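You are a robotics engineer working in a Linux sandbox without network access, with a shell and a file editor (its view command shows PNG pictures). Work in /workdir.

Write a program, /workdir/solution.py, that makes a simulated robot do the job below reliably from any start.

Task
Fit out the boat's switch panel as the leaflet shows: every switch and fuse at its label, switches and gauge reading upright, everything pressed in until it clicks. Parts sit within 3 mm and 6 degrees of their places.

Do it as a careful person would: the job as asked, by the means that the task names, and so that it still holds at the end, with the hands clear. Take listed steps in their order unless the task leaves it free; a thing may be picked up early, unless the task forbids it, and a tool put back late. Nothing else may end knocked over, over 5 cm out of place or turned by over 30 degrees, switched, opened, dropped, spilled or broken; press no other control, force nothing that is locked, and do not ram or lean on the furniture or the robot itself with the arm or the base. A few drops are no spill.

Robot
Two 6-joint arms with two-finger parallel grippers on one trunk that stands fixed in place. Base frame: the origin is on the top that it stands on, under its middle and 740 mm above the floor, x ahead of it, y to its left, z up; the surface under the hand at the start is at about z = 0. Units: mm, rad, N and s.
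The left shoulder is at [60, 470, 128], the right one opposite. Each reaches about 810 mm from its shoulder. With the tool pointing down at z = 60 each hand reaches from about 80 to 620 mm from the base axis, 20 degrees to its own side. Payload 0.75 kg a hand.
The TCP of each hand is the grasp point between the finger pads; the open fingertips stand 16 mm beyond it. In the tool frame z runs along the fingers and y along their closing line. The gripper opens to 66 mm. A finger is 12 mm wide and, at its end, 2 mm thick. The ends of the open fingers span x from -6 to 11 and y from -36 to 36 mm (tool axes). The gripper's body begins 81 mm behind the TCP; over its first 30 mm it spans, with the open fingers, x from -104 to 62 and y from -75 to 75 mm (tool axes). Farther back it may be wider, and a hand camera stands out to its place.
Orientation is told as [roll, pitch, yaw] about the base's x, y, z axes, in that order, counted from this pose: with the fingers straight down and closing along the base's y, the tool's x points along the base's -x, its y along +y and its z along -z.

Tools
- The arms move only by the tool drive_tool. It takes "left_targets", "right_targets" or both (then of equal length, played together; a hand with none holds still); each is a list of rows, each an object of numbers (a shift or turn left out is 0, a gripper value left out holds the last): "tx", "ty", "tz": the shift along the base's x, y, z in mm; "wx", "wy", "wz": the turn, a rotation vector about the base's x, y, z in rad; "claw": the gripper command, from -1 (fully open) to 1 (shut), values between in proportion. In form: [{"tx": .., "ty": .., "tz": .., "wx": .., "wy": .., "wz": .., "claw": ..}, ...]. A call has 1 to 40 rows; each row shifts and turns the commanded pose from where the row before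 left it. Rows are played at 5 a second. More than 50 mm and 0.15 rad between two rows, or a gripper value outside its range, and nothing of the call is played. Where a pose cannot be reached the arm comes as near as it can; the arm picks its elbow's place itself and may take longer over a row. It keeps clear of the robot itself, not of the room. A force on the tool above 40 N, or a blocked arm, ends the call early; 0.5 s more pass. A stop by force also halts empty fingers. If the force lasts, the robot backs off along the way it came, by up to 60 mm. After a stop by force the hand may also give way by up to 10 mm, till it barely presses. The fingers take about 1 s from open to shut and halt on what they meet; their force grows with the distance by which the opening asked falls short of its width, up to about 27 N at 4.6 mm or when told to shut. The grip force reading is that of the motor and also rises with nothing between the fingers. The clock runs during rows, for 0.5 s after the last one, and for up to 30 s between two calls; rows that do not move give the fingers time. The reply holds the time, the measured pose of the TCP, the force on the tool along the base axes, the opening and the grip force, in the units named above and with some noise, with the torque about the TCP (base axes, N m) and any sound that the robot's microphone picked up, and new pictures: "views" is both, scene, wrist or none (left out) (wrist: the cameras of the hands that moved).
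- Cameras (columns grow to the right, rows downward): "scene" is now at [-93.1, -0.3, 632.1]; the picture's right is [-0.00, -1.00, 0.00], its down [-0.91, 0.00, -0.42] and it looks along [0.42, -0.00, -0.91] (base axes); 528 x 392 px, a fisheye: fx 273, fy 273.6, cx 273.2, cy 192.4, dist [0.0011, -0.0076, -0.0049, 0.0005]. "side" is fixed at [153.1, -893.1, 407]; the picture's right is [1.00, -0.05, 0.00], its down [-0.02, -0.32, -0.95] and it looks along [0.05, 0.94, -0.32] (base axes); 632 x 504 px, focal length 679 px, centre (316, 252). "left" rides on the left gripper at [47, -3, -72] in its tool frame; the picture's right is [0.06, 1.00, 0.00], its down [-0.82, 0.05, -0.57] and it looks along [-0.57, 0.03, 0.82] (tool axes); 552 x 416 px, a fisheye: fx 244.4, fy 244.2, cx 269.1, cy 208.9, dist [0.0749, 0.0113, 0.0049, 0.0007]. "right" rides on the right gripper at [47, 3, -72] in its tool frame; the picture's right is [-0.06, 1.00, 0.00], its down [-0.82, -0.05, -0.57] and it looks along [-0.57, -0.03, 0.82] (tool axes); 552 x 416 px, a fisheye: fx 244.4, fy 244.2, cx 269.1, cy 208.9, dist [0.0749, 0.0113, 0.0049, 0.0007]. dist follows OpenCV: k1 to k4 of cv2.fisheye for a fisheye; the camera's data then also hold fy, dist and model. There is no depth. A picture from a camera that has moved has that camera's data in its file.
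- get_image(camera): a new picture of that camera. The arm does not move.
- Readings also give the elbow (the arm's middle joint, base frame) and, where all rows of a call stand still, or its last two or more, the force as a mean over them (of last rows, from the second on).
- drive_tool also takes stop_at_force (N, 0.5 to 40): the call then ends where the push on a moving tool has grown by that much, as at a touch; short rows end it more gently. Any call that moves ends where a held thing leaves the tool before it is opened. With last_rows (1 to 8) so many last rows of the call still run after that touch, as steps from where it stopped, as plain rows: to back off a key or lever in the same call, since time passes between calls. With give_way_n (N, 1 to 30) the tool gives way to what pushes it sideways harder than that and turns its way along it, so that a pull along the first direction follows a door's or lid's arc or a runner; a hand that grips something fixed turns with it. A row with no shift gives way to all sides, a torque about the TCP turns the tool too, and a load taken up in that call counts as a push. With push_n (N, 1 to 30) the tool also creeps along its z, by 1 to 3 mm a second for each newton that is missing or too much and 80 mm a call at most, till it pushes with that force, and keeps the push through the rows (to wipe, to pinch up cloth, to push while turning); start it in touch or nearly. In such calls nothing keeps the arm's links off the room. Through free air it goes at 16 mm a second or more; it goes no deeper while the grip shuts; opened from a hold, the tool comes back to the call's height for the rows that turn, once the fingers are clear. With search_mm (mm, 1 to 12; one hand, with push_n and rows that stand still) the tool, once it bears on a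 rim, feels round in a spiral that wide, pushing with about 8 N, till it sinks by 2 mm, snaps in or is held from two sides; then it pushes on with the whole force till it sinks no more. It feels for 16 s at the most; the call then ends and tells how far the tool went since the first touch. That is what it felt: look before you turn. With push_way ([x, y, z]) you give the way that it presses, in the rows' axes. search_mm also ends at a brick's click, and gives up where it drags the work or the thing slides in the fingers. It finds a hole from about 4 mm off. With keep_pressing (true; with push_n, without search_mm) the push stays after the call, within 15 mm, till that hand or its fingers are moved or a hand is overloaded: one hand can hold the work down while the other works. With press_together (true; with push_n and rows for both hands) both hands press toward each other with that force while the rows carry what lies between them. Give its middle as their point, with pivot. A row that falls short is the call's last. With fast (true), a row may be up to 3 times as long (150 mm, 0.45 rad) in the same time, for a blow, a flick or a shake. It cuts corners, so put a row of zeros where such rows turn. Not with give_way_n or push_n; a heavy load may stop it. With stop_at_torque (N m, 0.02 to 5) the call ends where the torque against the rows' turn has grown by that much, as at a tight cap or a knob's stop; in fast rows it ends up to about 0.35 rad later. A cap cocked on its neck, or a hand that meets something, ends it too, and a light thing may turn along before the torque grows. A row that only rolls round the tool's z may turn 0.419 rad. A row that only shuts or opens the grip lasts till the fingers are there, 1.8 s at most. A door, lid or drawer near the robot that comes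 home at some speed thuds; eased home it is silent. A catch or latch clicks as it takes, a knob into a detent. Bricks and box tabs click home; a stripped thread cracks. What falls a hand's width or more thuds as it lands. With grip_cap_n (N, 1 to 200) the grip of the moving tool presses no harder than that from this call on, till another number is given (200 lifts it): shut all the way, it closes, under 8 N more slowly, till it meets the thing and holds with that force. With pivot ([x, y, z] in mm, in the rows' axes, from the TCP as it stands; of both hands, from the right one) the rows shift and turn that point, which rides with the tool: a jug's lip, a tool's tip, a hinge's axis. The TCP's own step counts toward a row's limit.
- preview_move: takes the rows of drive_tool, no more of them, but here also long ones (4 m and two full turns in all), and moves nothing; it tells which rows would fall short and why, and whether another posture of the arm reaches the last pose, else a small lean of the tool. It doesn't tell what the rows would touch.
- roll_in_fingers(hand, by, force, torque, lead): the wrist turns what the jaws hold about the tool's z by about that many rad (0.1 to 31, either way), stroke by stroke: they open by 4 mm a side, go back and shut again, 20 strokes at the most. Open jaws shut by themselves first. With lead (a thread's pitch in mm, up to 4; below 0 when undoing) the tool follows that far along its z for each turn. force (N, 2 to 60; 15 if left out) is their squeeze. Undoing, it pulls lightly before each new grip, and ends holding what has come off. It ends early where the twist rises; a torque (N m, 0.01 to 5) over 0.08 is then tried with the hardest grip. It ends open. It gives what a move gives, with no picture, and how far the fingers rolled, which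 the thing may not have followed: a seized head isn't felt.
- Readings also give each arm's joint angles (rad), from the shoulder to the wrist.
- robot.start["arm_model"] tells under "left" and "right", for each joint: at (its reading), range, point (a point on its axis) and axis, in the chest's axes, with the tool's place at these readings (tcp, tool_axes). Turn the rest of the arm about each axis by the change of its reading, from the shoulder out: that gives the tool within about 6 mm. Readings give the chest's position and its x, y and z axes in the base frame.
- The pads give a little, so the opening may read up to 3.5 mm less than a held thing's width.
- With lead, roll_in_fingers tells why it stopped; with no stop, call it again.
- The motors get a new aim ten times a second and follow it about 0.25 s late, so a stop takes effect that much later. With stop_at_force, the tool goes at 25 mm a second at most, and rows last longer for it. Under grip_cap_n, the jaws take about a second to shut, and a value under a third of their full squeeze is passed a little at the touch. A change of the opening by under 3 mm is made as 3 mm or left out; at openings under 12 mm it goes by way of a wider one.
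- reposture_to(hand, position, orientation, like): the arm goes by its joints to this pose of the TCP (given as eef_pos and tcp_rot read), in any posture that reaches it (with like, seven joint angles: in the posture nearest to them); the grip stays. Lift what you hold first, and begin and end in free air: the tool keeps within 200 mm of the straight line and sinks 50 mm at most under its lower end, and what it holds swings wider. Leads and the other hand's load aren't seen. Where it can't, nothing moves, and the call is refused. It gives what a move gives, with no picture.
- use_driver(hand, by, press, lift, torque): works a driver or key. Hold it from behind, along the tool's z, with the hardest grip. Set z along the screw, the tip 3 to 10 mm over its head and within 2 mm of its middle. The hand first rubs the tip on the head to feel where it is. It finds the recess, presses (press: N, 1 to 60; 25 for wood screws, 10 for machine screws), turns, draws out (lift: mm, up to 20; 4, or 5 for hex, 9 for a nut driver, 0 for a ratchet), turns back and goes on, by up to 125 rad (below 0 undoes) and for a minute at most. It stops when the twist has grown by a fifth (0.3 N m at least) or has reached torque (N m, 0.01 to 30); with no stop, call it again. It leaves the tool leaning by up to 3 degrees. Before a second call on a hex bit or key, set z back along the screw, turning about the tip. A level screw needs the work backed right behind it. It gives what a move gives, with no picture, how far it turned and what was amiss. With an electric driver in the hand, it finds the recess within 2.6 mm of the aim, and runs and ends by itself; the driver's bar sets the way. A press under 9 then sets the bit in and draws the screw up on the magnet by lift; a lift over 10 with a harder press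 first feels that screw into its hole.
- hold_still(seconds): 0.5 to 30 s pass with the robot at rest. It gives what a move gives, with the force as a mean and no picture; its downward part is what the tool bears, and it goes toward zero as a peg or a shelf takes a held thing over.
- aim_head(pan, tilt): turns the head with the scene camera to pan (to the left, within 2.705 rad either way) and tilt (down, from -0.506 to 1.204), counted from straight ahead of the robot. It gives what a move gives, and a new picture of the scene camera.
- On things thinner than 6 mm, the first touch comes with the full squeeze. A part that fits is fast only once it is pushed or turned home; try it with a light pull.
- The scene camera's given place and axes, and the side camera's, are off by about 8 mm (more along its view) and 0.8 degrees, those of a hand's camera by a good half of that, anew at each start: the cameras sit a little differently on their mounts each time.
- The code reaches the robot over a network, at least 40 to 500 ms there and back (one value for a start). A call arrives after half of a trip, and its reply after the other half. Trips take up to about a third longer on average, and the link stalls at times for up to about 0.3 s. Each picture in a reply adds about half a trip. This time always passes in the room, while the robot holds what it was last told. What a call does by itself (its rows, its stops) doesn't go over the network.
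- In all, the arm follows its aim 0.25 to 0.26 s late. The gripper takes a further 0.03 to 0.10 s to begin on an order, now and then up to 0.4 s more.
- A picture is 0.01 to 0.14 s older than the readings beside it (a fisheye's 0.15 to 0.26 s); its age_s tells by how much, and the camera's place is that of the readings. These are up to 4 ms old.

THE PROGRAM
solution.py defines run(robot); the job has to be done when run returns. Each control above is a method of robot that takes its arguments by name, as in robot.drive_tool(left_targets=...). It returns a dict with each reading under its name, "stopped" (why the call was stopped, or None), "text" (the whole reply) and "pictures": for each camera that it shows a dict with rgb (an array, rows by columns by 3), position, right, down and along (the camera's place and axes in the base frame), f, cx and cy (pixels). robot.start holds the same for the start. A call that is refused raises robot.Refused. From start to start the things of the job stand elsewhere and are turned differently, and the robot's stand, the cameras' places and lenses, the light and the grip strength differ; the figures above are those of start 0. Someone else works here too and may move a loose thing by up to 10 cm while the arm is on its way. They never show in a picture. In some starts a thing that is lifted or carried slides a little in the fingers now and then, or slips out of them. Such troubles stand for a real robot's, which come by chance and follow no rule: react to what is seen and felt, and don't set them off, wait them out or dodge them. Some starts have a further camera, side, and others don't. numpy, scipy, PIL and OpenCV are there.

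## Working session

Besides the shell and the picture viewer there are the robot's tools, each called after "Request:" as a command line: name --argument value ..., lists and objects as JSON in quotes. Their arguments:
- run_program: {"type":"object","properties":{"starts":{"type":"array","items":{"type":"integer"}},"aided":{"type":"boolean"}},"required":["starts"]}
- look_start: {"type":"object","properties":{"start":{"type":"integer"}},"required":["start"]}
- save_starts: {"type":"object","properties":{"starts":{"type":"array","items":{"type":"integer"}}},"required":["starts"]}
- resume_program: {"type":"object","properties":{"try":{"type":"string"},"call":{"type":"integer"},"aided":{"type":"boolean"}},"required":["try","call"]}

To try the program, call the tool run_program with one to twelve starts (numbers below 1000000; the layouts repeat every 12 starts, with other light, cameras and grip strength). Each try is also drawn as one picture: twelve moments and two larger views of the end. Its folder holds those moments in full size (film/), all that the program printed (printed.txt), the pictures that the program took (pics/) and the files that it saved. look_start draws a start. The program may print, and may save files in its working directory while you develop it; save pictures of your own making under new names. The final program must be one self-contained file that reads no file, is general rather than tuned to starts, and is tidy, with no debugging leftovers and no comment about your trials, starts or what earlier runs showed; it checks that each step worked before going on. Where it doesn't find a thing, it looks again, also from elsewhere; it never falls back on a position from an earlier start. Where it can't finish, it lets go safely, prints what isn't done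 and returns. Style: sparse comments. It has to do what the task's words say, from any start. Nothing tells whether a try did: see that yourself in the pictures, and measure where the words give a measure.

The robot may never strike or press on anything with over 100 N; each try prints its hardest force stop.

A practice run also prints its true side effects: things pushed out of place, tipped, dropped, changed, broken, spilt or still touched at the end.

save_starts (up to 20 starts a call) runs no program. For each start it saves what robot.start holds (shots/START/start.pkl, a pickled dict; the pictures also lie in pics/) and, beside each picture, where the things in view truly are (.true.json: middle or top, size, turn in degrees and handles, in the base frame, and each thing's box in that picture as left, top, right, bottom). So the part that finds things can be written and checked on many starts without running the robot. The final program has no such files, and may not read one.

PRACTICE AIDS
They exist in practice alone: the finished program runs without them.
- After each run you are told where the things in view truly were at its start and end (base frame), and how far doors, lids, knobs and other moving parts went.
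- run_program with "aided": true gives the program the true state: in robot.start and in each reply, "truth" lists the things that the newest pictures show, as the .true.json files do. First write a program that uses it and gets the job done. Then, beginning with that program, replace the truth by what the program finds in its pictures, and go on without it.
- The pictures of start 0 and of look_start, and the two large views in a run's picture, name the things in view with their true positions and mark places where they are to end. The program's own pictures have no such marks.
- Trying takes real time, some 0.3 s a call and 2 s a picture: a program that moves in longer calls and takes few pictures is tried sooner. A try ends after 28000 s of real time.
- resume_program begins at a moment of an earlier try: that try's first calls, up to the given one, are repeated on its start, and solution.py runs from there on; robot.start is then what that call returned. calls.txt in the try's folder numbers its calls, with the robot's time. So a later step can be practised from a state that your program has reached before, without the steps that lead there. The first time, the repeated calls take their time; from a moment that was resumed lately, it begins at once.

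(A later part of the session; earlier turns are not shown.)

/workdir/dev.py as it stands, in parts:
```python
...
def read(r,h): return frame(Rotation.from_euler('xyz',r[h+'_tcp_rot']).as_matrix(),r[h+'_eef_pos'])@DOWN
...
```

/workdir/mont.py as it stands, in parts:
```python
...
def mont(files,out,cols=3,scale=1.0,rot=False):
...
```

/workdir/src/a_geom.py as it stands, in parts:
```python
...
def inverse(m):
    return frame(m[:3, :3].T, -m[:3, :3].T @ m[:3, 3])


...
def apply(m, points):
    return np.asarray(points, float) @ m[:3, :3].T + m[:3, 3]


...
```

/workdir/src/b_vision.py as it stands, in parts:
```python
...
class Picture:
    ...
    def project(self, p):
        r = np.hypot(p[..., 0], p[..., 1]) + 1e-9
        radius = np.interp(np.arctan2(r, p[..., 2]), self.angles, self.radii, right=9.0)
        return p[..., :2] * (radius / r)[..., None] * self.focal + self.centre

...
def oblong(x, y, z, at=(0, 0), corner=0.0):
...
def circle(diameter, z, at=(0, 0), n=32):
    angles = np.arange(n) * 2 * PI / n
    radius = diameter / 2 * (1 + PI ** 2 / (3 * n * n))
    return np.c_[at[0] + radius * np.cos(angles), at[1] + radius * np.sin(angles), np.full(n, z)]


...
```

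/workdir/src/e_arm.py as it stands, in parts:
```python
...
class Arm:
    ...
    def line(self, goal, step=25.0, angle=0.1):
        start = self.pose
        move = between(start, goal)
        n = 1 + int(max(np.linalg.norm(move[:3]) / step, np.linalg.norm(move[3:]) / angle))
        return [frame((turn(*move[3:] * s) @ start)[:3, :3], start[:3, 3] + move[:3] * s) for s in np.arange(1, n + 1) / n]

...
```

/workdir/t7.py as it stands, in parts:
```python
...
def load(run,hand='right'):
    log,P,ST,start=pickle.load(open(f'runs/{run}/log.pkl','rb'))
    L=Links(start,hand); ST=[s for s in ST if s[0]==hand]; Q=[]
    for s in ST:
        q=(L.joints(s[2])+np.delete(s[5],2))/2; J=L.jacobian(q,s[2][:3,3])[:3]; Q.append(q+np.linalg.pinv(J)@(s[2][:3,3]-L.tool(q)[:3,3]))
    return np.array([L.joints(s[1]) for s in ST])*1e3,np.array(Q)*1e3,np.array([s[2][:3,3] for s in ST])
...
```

```bash
cd /workdir && cat mont.py ld.py | head -40; ls shots/0 shots/0/pics; python3 -c "
import json,glob
for s in range(12):
    T={}
    for f in glob.glob(f'shots/{s}/pics/*.true.json'):
        d=json.load(open(f))
        for t in (d if isinstance(d,list) else d.get('things',d.get('truth'))): T[t['name']]=t
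    print(s,' | '.join('%s %d,%d %d%s'%(''.join(w[:3] for w in n.split()[::max(1,len(n.split())-1)]),*t['centre'][:2],t['yaw'],'T' if t.get('tilt',0)>5 else '') for n,t in sorted(T.items()) if 'fuse' not in n or 'stand' in n))
"
```

```text
import sys,cv2,numpy as np,glob
def mont(files,out,cols=3,scale=1.0,rot=False):
    ims=[]
    for f in files:
        im=cv2.imread(f) if isinstance(f,str) else f
        if rot: im=im[::-1,::-1].copy()
        im=cv2.resize(im,None,fx=scale,fy=scale,interpolation=cv2.INTER_CUBIC if scale>1 else cv2.INTER_AREA)
        if isinstance(f,str): cv2.putText(im,f.split('/')[-1][:-4],(3,14),0,0.5,(0,255,255),1)
        ims.append(im)
    H=max(i.shape[0] for i in ims); W=max(i.shape[1] for i in ims)
    ims=[cv2.copyMakeBorder(i,0,H-i.shape[0],0,W-i.shape[1],0) for i in ims]
    while len(ims)%cols: ims.append(np.zeros_like(ims[0]))
    cv2.imwrite(out,np.vstack([np.hstack(ims[i:i+cols]) for i in range(0,len(ims),cols)]))
if __name__=='__main__':
    mont(sys.argv[5:],sys.argv[1],int(sys.argv[2]),float(sys.argv[3]),sys.argv[4]=='1')
import pickle,numpy as np
def pics(run,name='log.pkl'):
    L=pickle.load(open(f'runs/{run}/{name}','rb')); out=[]
    for h,c,r in L[1:]:
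        if h in r.get('pictures',{}): out.append((h,r,r['pictures'][h]))
    return out
shots/0:
pics
start.pkl

shots/0/pics:
000_left.json
000_left.png
000_left.true.json
000_right.json
000_right.png
000_right.true.json
000_scene.json
000_scene.png
000_scene.true.json
000_side.json
000_side.png
000_side.true.json
0 bluswi 118,238 -56 | fussta 214,-266 -4 | greswi 321,84 -105 | powout 223,-339 -101 | redswi 89,114 -53 | rubcap 336,-349 -66 | swilea 488,-34 -96 | volgau 164,-344 -104 | whiswi 100,169 -85 | yelswi 329,135 -108
1 bluswi 241,224 -105 | fussta 197,-246 -6 | greswi 215,166 -108 | powout 162,-354 -84 | redswi 134,267 -124 | rubcap 246,-346 -97 | swilea 486,-136 -74 | volgau 46,-306 -98 | whiswi 40,123 -74 | yelswi 316,211 -112
2 bluswi 169,203 -62 | fussta 347,-172 14 | greswi 357,109 -88 | powout 174,-234 -122 | redswi 162,300 -124 | rubcap 437,-301 -60 | swilea 601,56 -93 | volgau 195,-316 -107 | whiswi 90,181 -69 | yelswi 300,186 -94
3 bluswi 143,278 -93 | fussta 189,-191 -3 | greswi 118,223 -86 | powout 100,-312 -78 | redswi 35,196 -93 | rubcap 260,-280 -87 | swilea 467,-39 -90 | volgau 46,-222 -58 | whiswi -3,147 -69 | yelswi 273,129 -113
4 bluswi 301,117 -80 | fussta 275,-236 -3 | greswi 204,139 -85 | powout 156,-345 -51T | redswi 62,230 -123 | rubcap 415,-318 -99 | swilea 545,28 -96 | volgau 42,-247 -49 | whiswi 73,99 -129 | yelswi 384,163 -98
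5 bluswi 156,317 -88 | fussta 158,-201 0 | greswi 118,211 -113 | powout 84,-320 -96 | redswi 47,262 -85 | rubcap 204,-306 -117 | swilea 448,-77 -80 | volgau -6,-164 -116 | whiswi 0,216 -99 | yelswi 304,216 -74
6 bluswi 67,-305 83 | fussta 221,201 172 | greswi 220,-199 110 | powout 163,285 61 | redswi 291,-181 69 | rubcap 10,252 60 | volgau 78,225 135 | whiswi 214,-262 69 | yelswi 3,-138 111
7 bluswi 320,93 -101 | fussta 210,-258 5 | greswi 319,40 -55 | powout 210,-326 -84 | redswi 43,233 -108 | rubcap 275,-386 -98 | swilea 504,-169 -103 | volgau 54,-236 -112 | whiswi 134,162 -94 | yelswi 261,218 -79
8 bluswi 107,245 -109 | fussta 207,-195 -9 | greswi 185,216 -108 | powout 54,-269 -62 | redswi 24,207 -68 | rubcap 136,-333 -95 | swilea 497,-37 -97 | volgau 61,-169 -70 | whiswi 23,146 -94 | yelswi 294,97 -57
9 bluswi 180,-233 122 | fussta 174,188 -174 | greswi 229,-107 103 | powout -5,226 124 | redswi 190,-283 91 | rubcap 85,267 70 | volgau 200,267 64 | whiswi 305,-112 109 | yelswi 87,-226 63
10 bluswi 300,231 -90 | fussta 143,-234 -9 | greswi 245,152 -60 | powout 299,-260 -114 | redswi 69,167 -110 | rubcap 312,-347 -104 | swilea 513,-105 -79 | volgau 173,-336 -75 | whiswi 175,201 -71 | yelswi 312,129 -121
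11 bluswi 308,226 -124 | fussta 217,-239 -5 | greswi 320,76 -89 | powout 210,-378 -95 | redswi 49,226 -94 | rubcap 322,-307 -106 | swilea 510,-170 -104 | volgau 131,-325 -65 | whiswi 162,168 -107 | yelswi 407,134 -85
```

```bash
cd /workdir && python3 -c "
import cv2,glob,numpy as np
ims=[cv2.imread(glob.glob(f'shots/{s}/pics/*scene.png')[0]) for s in range(12)]
cv2.imwrite('v/scenes.png',np.vstack([np.hstack(ims[i*3:i*3+3]) for i in range(4)]))
"
```

```text
(no output)
```

View /workdir/v/scenes.png

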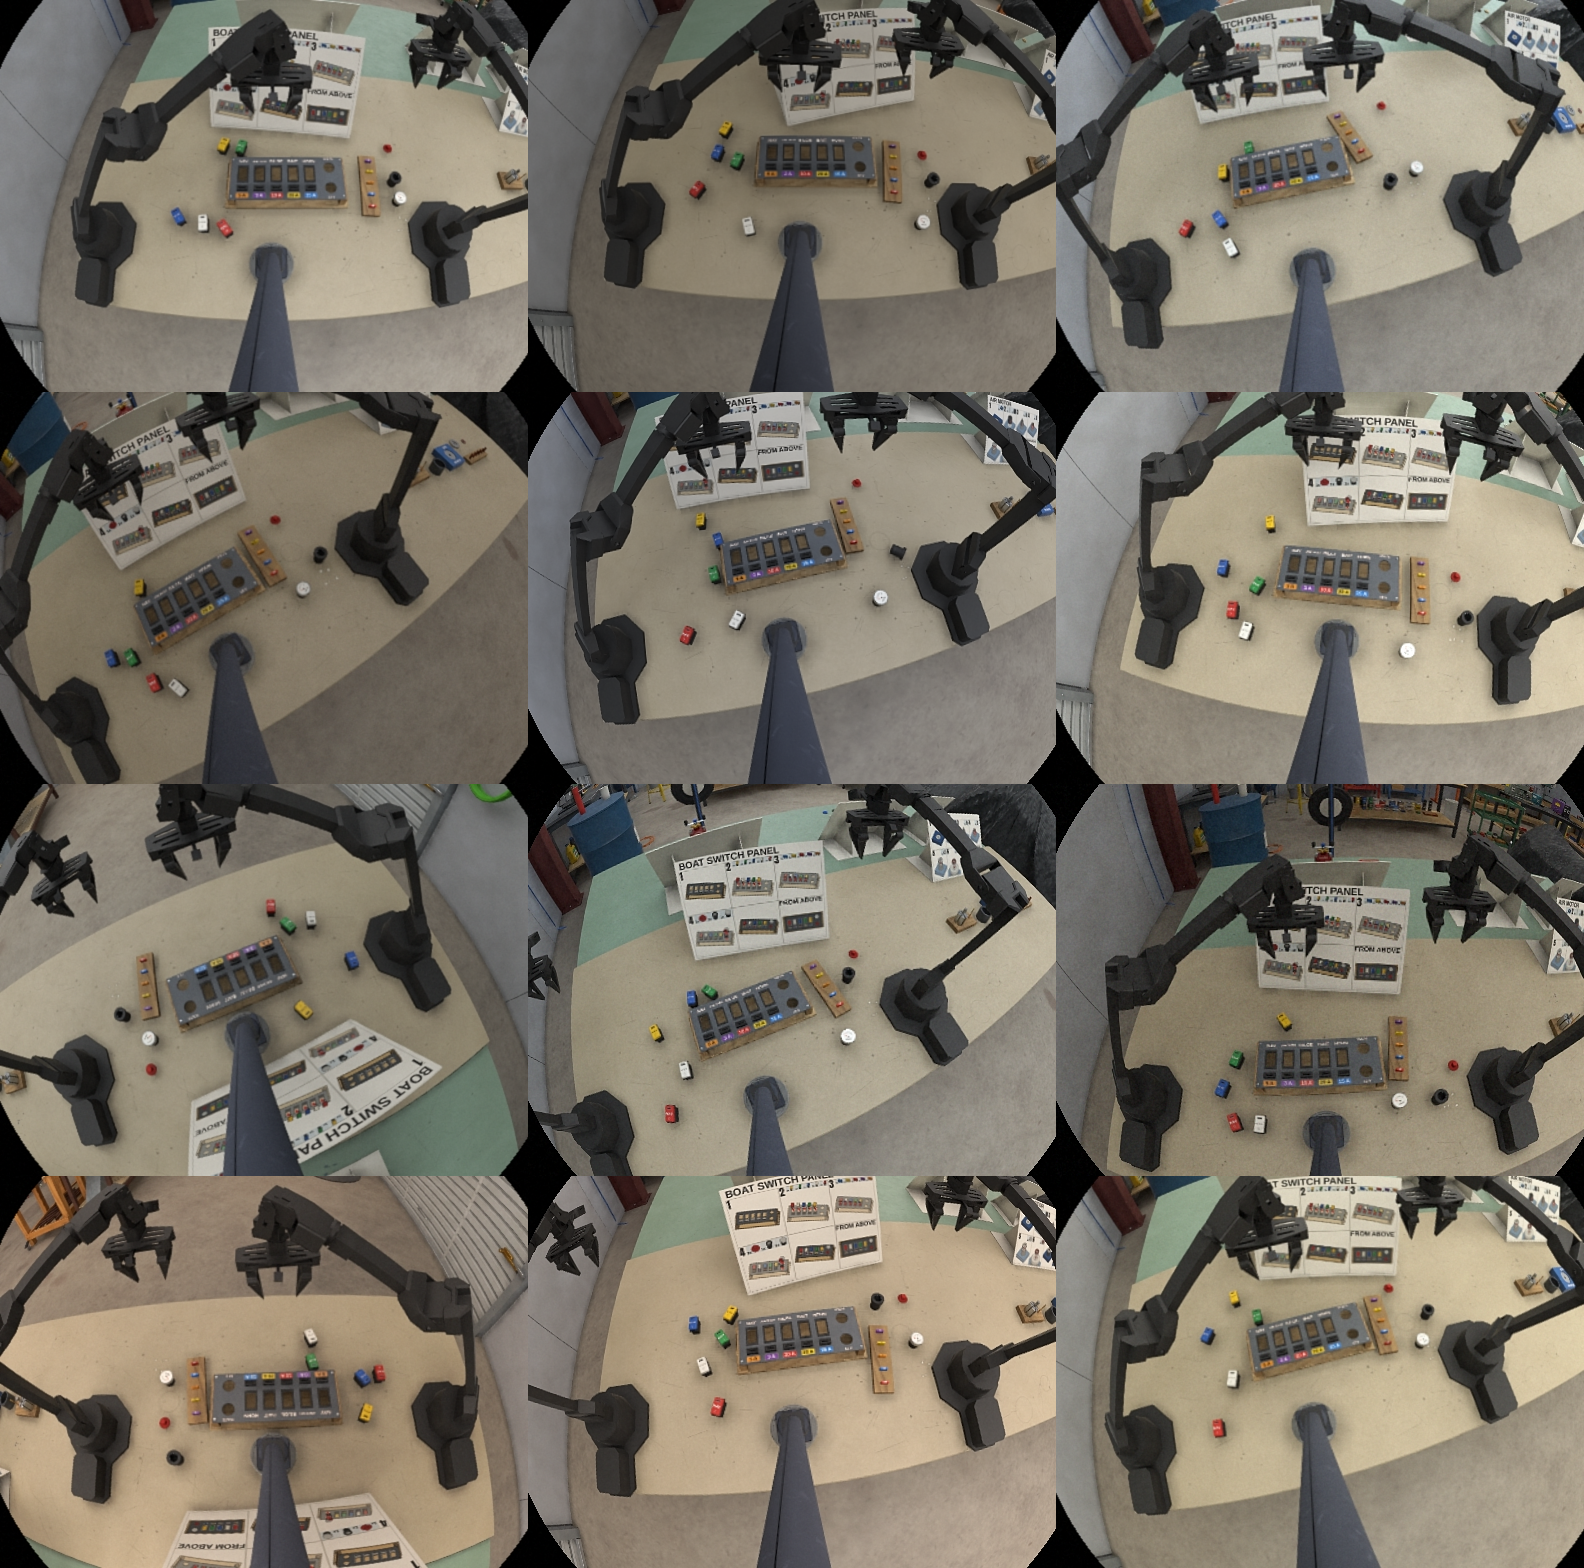

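```bash
cd /workdir && cat > g1.py <<'E'
from dev import *
out=[]
for s,cam,h in ((0,'side','right'),(0,'scene','left'),(12,'side','right'),(8,'side','right'),(9,'scene','right'),(3,'side','right')):
    S=pickle.load(open(f'shots/{s}/start.pkl','rb'))
    if cam not in S['pictures']: continue
    pic=Picture(S['pictures'][cam]); T=read(S,h); c=pic.project(apply(inverse(pic.pose)@T,(0,0,-80)))
    k=3 if cam=='side' else 4; w=int(270/k)
    im=cv2.resize((255*(pic.rgb[...,::-1]/255.)**.5).astype(np.uint8),None,fx=k,fy=k,interpolation=cv2.INTER_CUBIC)
    P=np.vstack([oblong(166,150,-81,(-21,0)),oblong(166,150,-111,(-21,0))]); px=(pic.project(apply(inverse(pic.pose)@T,P))*k).astype(int)
    for i in range(4):
        for a,b in ((i,(i+1)%4),(i+4,(i+1)%4+4),(i,i+4)): cv2.line(im,tuple(px[a]),tuple(px[b]),(0,255,0),1)
    for p in ((0,0,0),(48,0,-72)): cv2.circle(im,tuple((pic.project(apply(inverse(pic.pose)@T,p))*k).astype(int)),4,(0,0,255),-1)
    x,y=(c*k).astype(int); out.append(cv2.copyMakeBorder(im,400,400,400,400,0)[y+130:y+670,x+130:x+670])
mont(out,'v/grip.png',3)
E
python3 g1.py
```

```text
(no output)
```

View /workdir/v/grip.png

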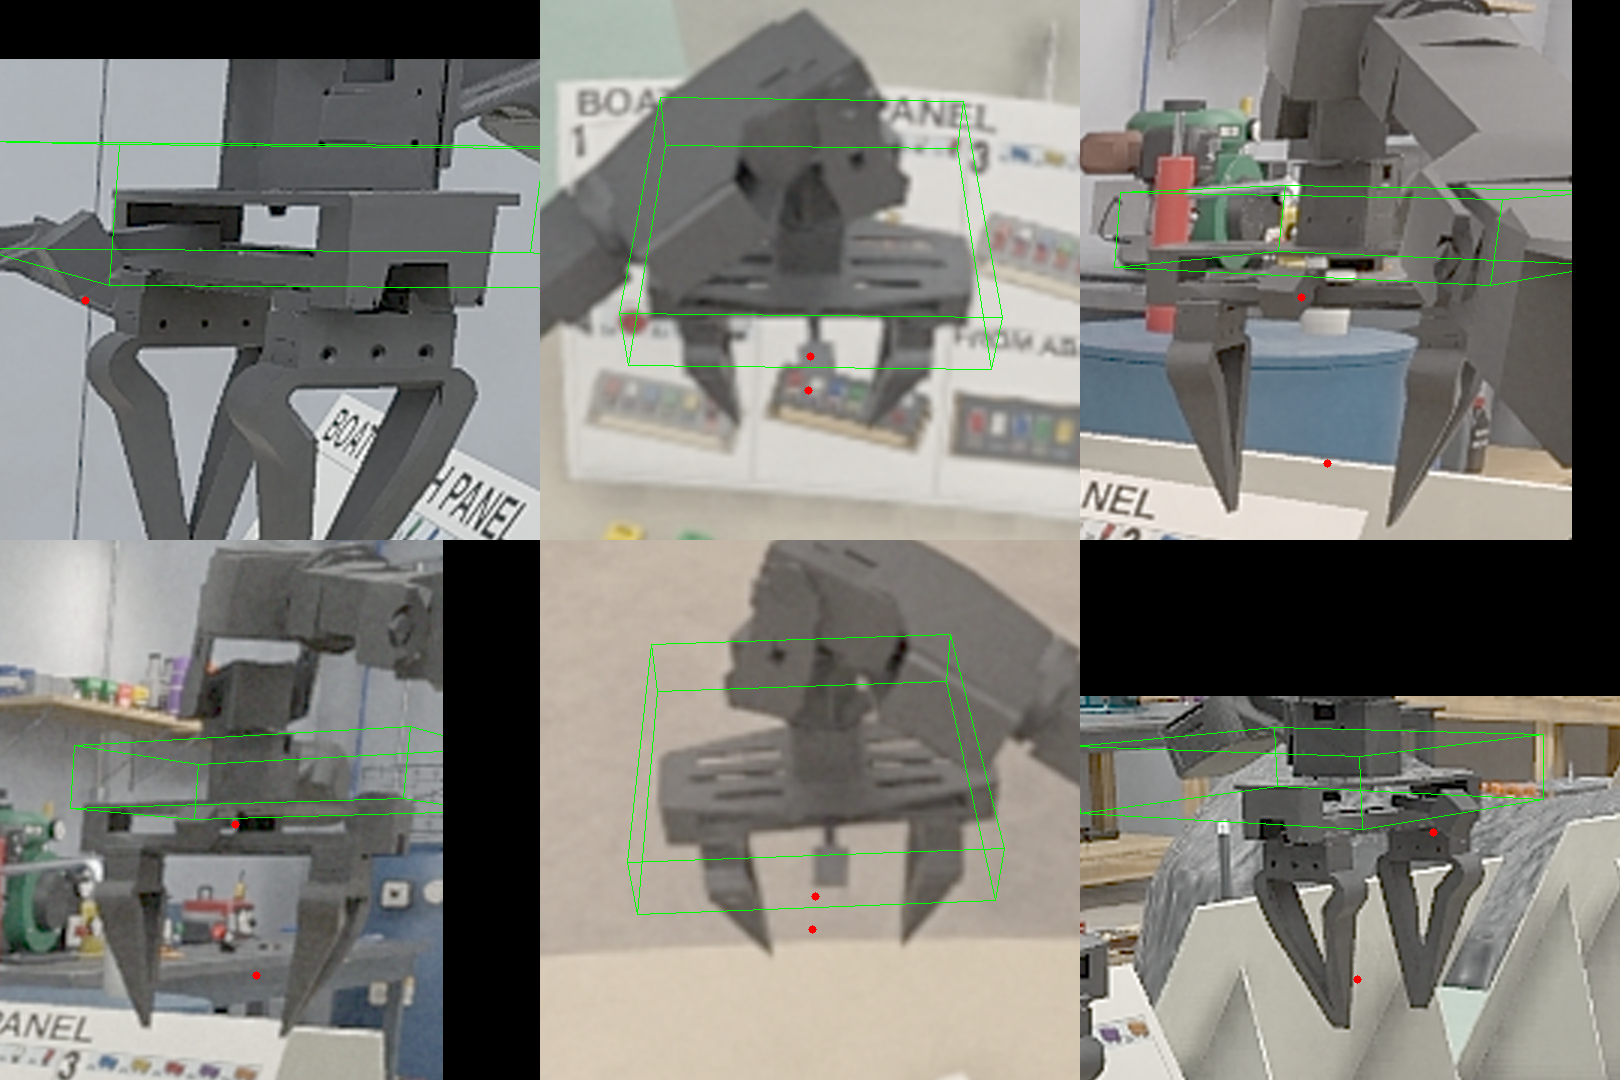

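```bash
cd /workdir && python3 -c "
import json,pickle,numpy as np
d=json.load(open('shots/4/pics/000_scene.true.json'))
for t in (d if isinstance(d,list) else d.get('things',d.get('truth'))):
    if any(k in t['name'] for k in ('leaflet','outlet','stand')): print(t)
S=pickle.load(open('shots/4/start.pkl','rb')); print(np.array(S['arm_model']['left']['range']))
"; cat > g2.py <<'E'
from dev import *
out=[]
for s,cam,c,w in ((7,'scene',(220,115),100),(0,'side',None,150),(12,'side',None,150),(10,'scene',(275,60),100),(3,'side',None,150),(8,'side',None,150)):
    S=pickle.load(open(f'shots/{s}/start.pkl','rb')); pic=Picture(S['pictures'][cam])
    if c is None: im=cv2.resize(pic.rgb[...,::-1],(540,430))
    else: im=cv2.resize(cv2.copyMakeBorder(pic.rgb[...,::-1],w,w,w,w,0)[c[1]:c[1]+2*w,c[0]:c[0]+2*w],(540,540),interpolation=cv2.INTER_CUBIC)
    out.append(im)
mont(out,'v/leaf.png',3)
E
python3 g2.py
```

```text
{'name': 'power outlet', 'centre': [156.0, -345.0, 17.0], 'size': [36.0, 36.0, 39.0], 'yaw': -51.0, 'tilt': 83, 'foot_top_z': [-11.0, 44.0], 'box': [362, 152, 380, 169]}
{'name': 'switch panel leaflet', 'centre': [545.0, 28.0, 133.0], 'size': [420.0, 193.0, 265.0], 'yaw': -96.0, 'tilt': 0, 'foot_top_z': [0.0, 265.0], 'box': [109, -2, 282, 122]}
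{'name': 'fuse stand', 'centre': [275.0, -236.0, 7.0], 'size': [180.0, 50.0, 14.0], 'yaw': -3.0, 'tilt': 0, 'foot_top_z': [0.0, 14.0], 'box': [302, 105, 336, 163]}
[[-3.05433  3.05433]
 [-1.81514  1.22173]
 [ 0.       0.     ]
 [ 0.03491  3.10669]
 [-3.05433  3.05433]
 [-1.8326   2.19911]
 [-3.05433  3.05433]]
```

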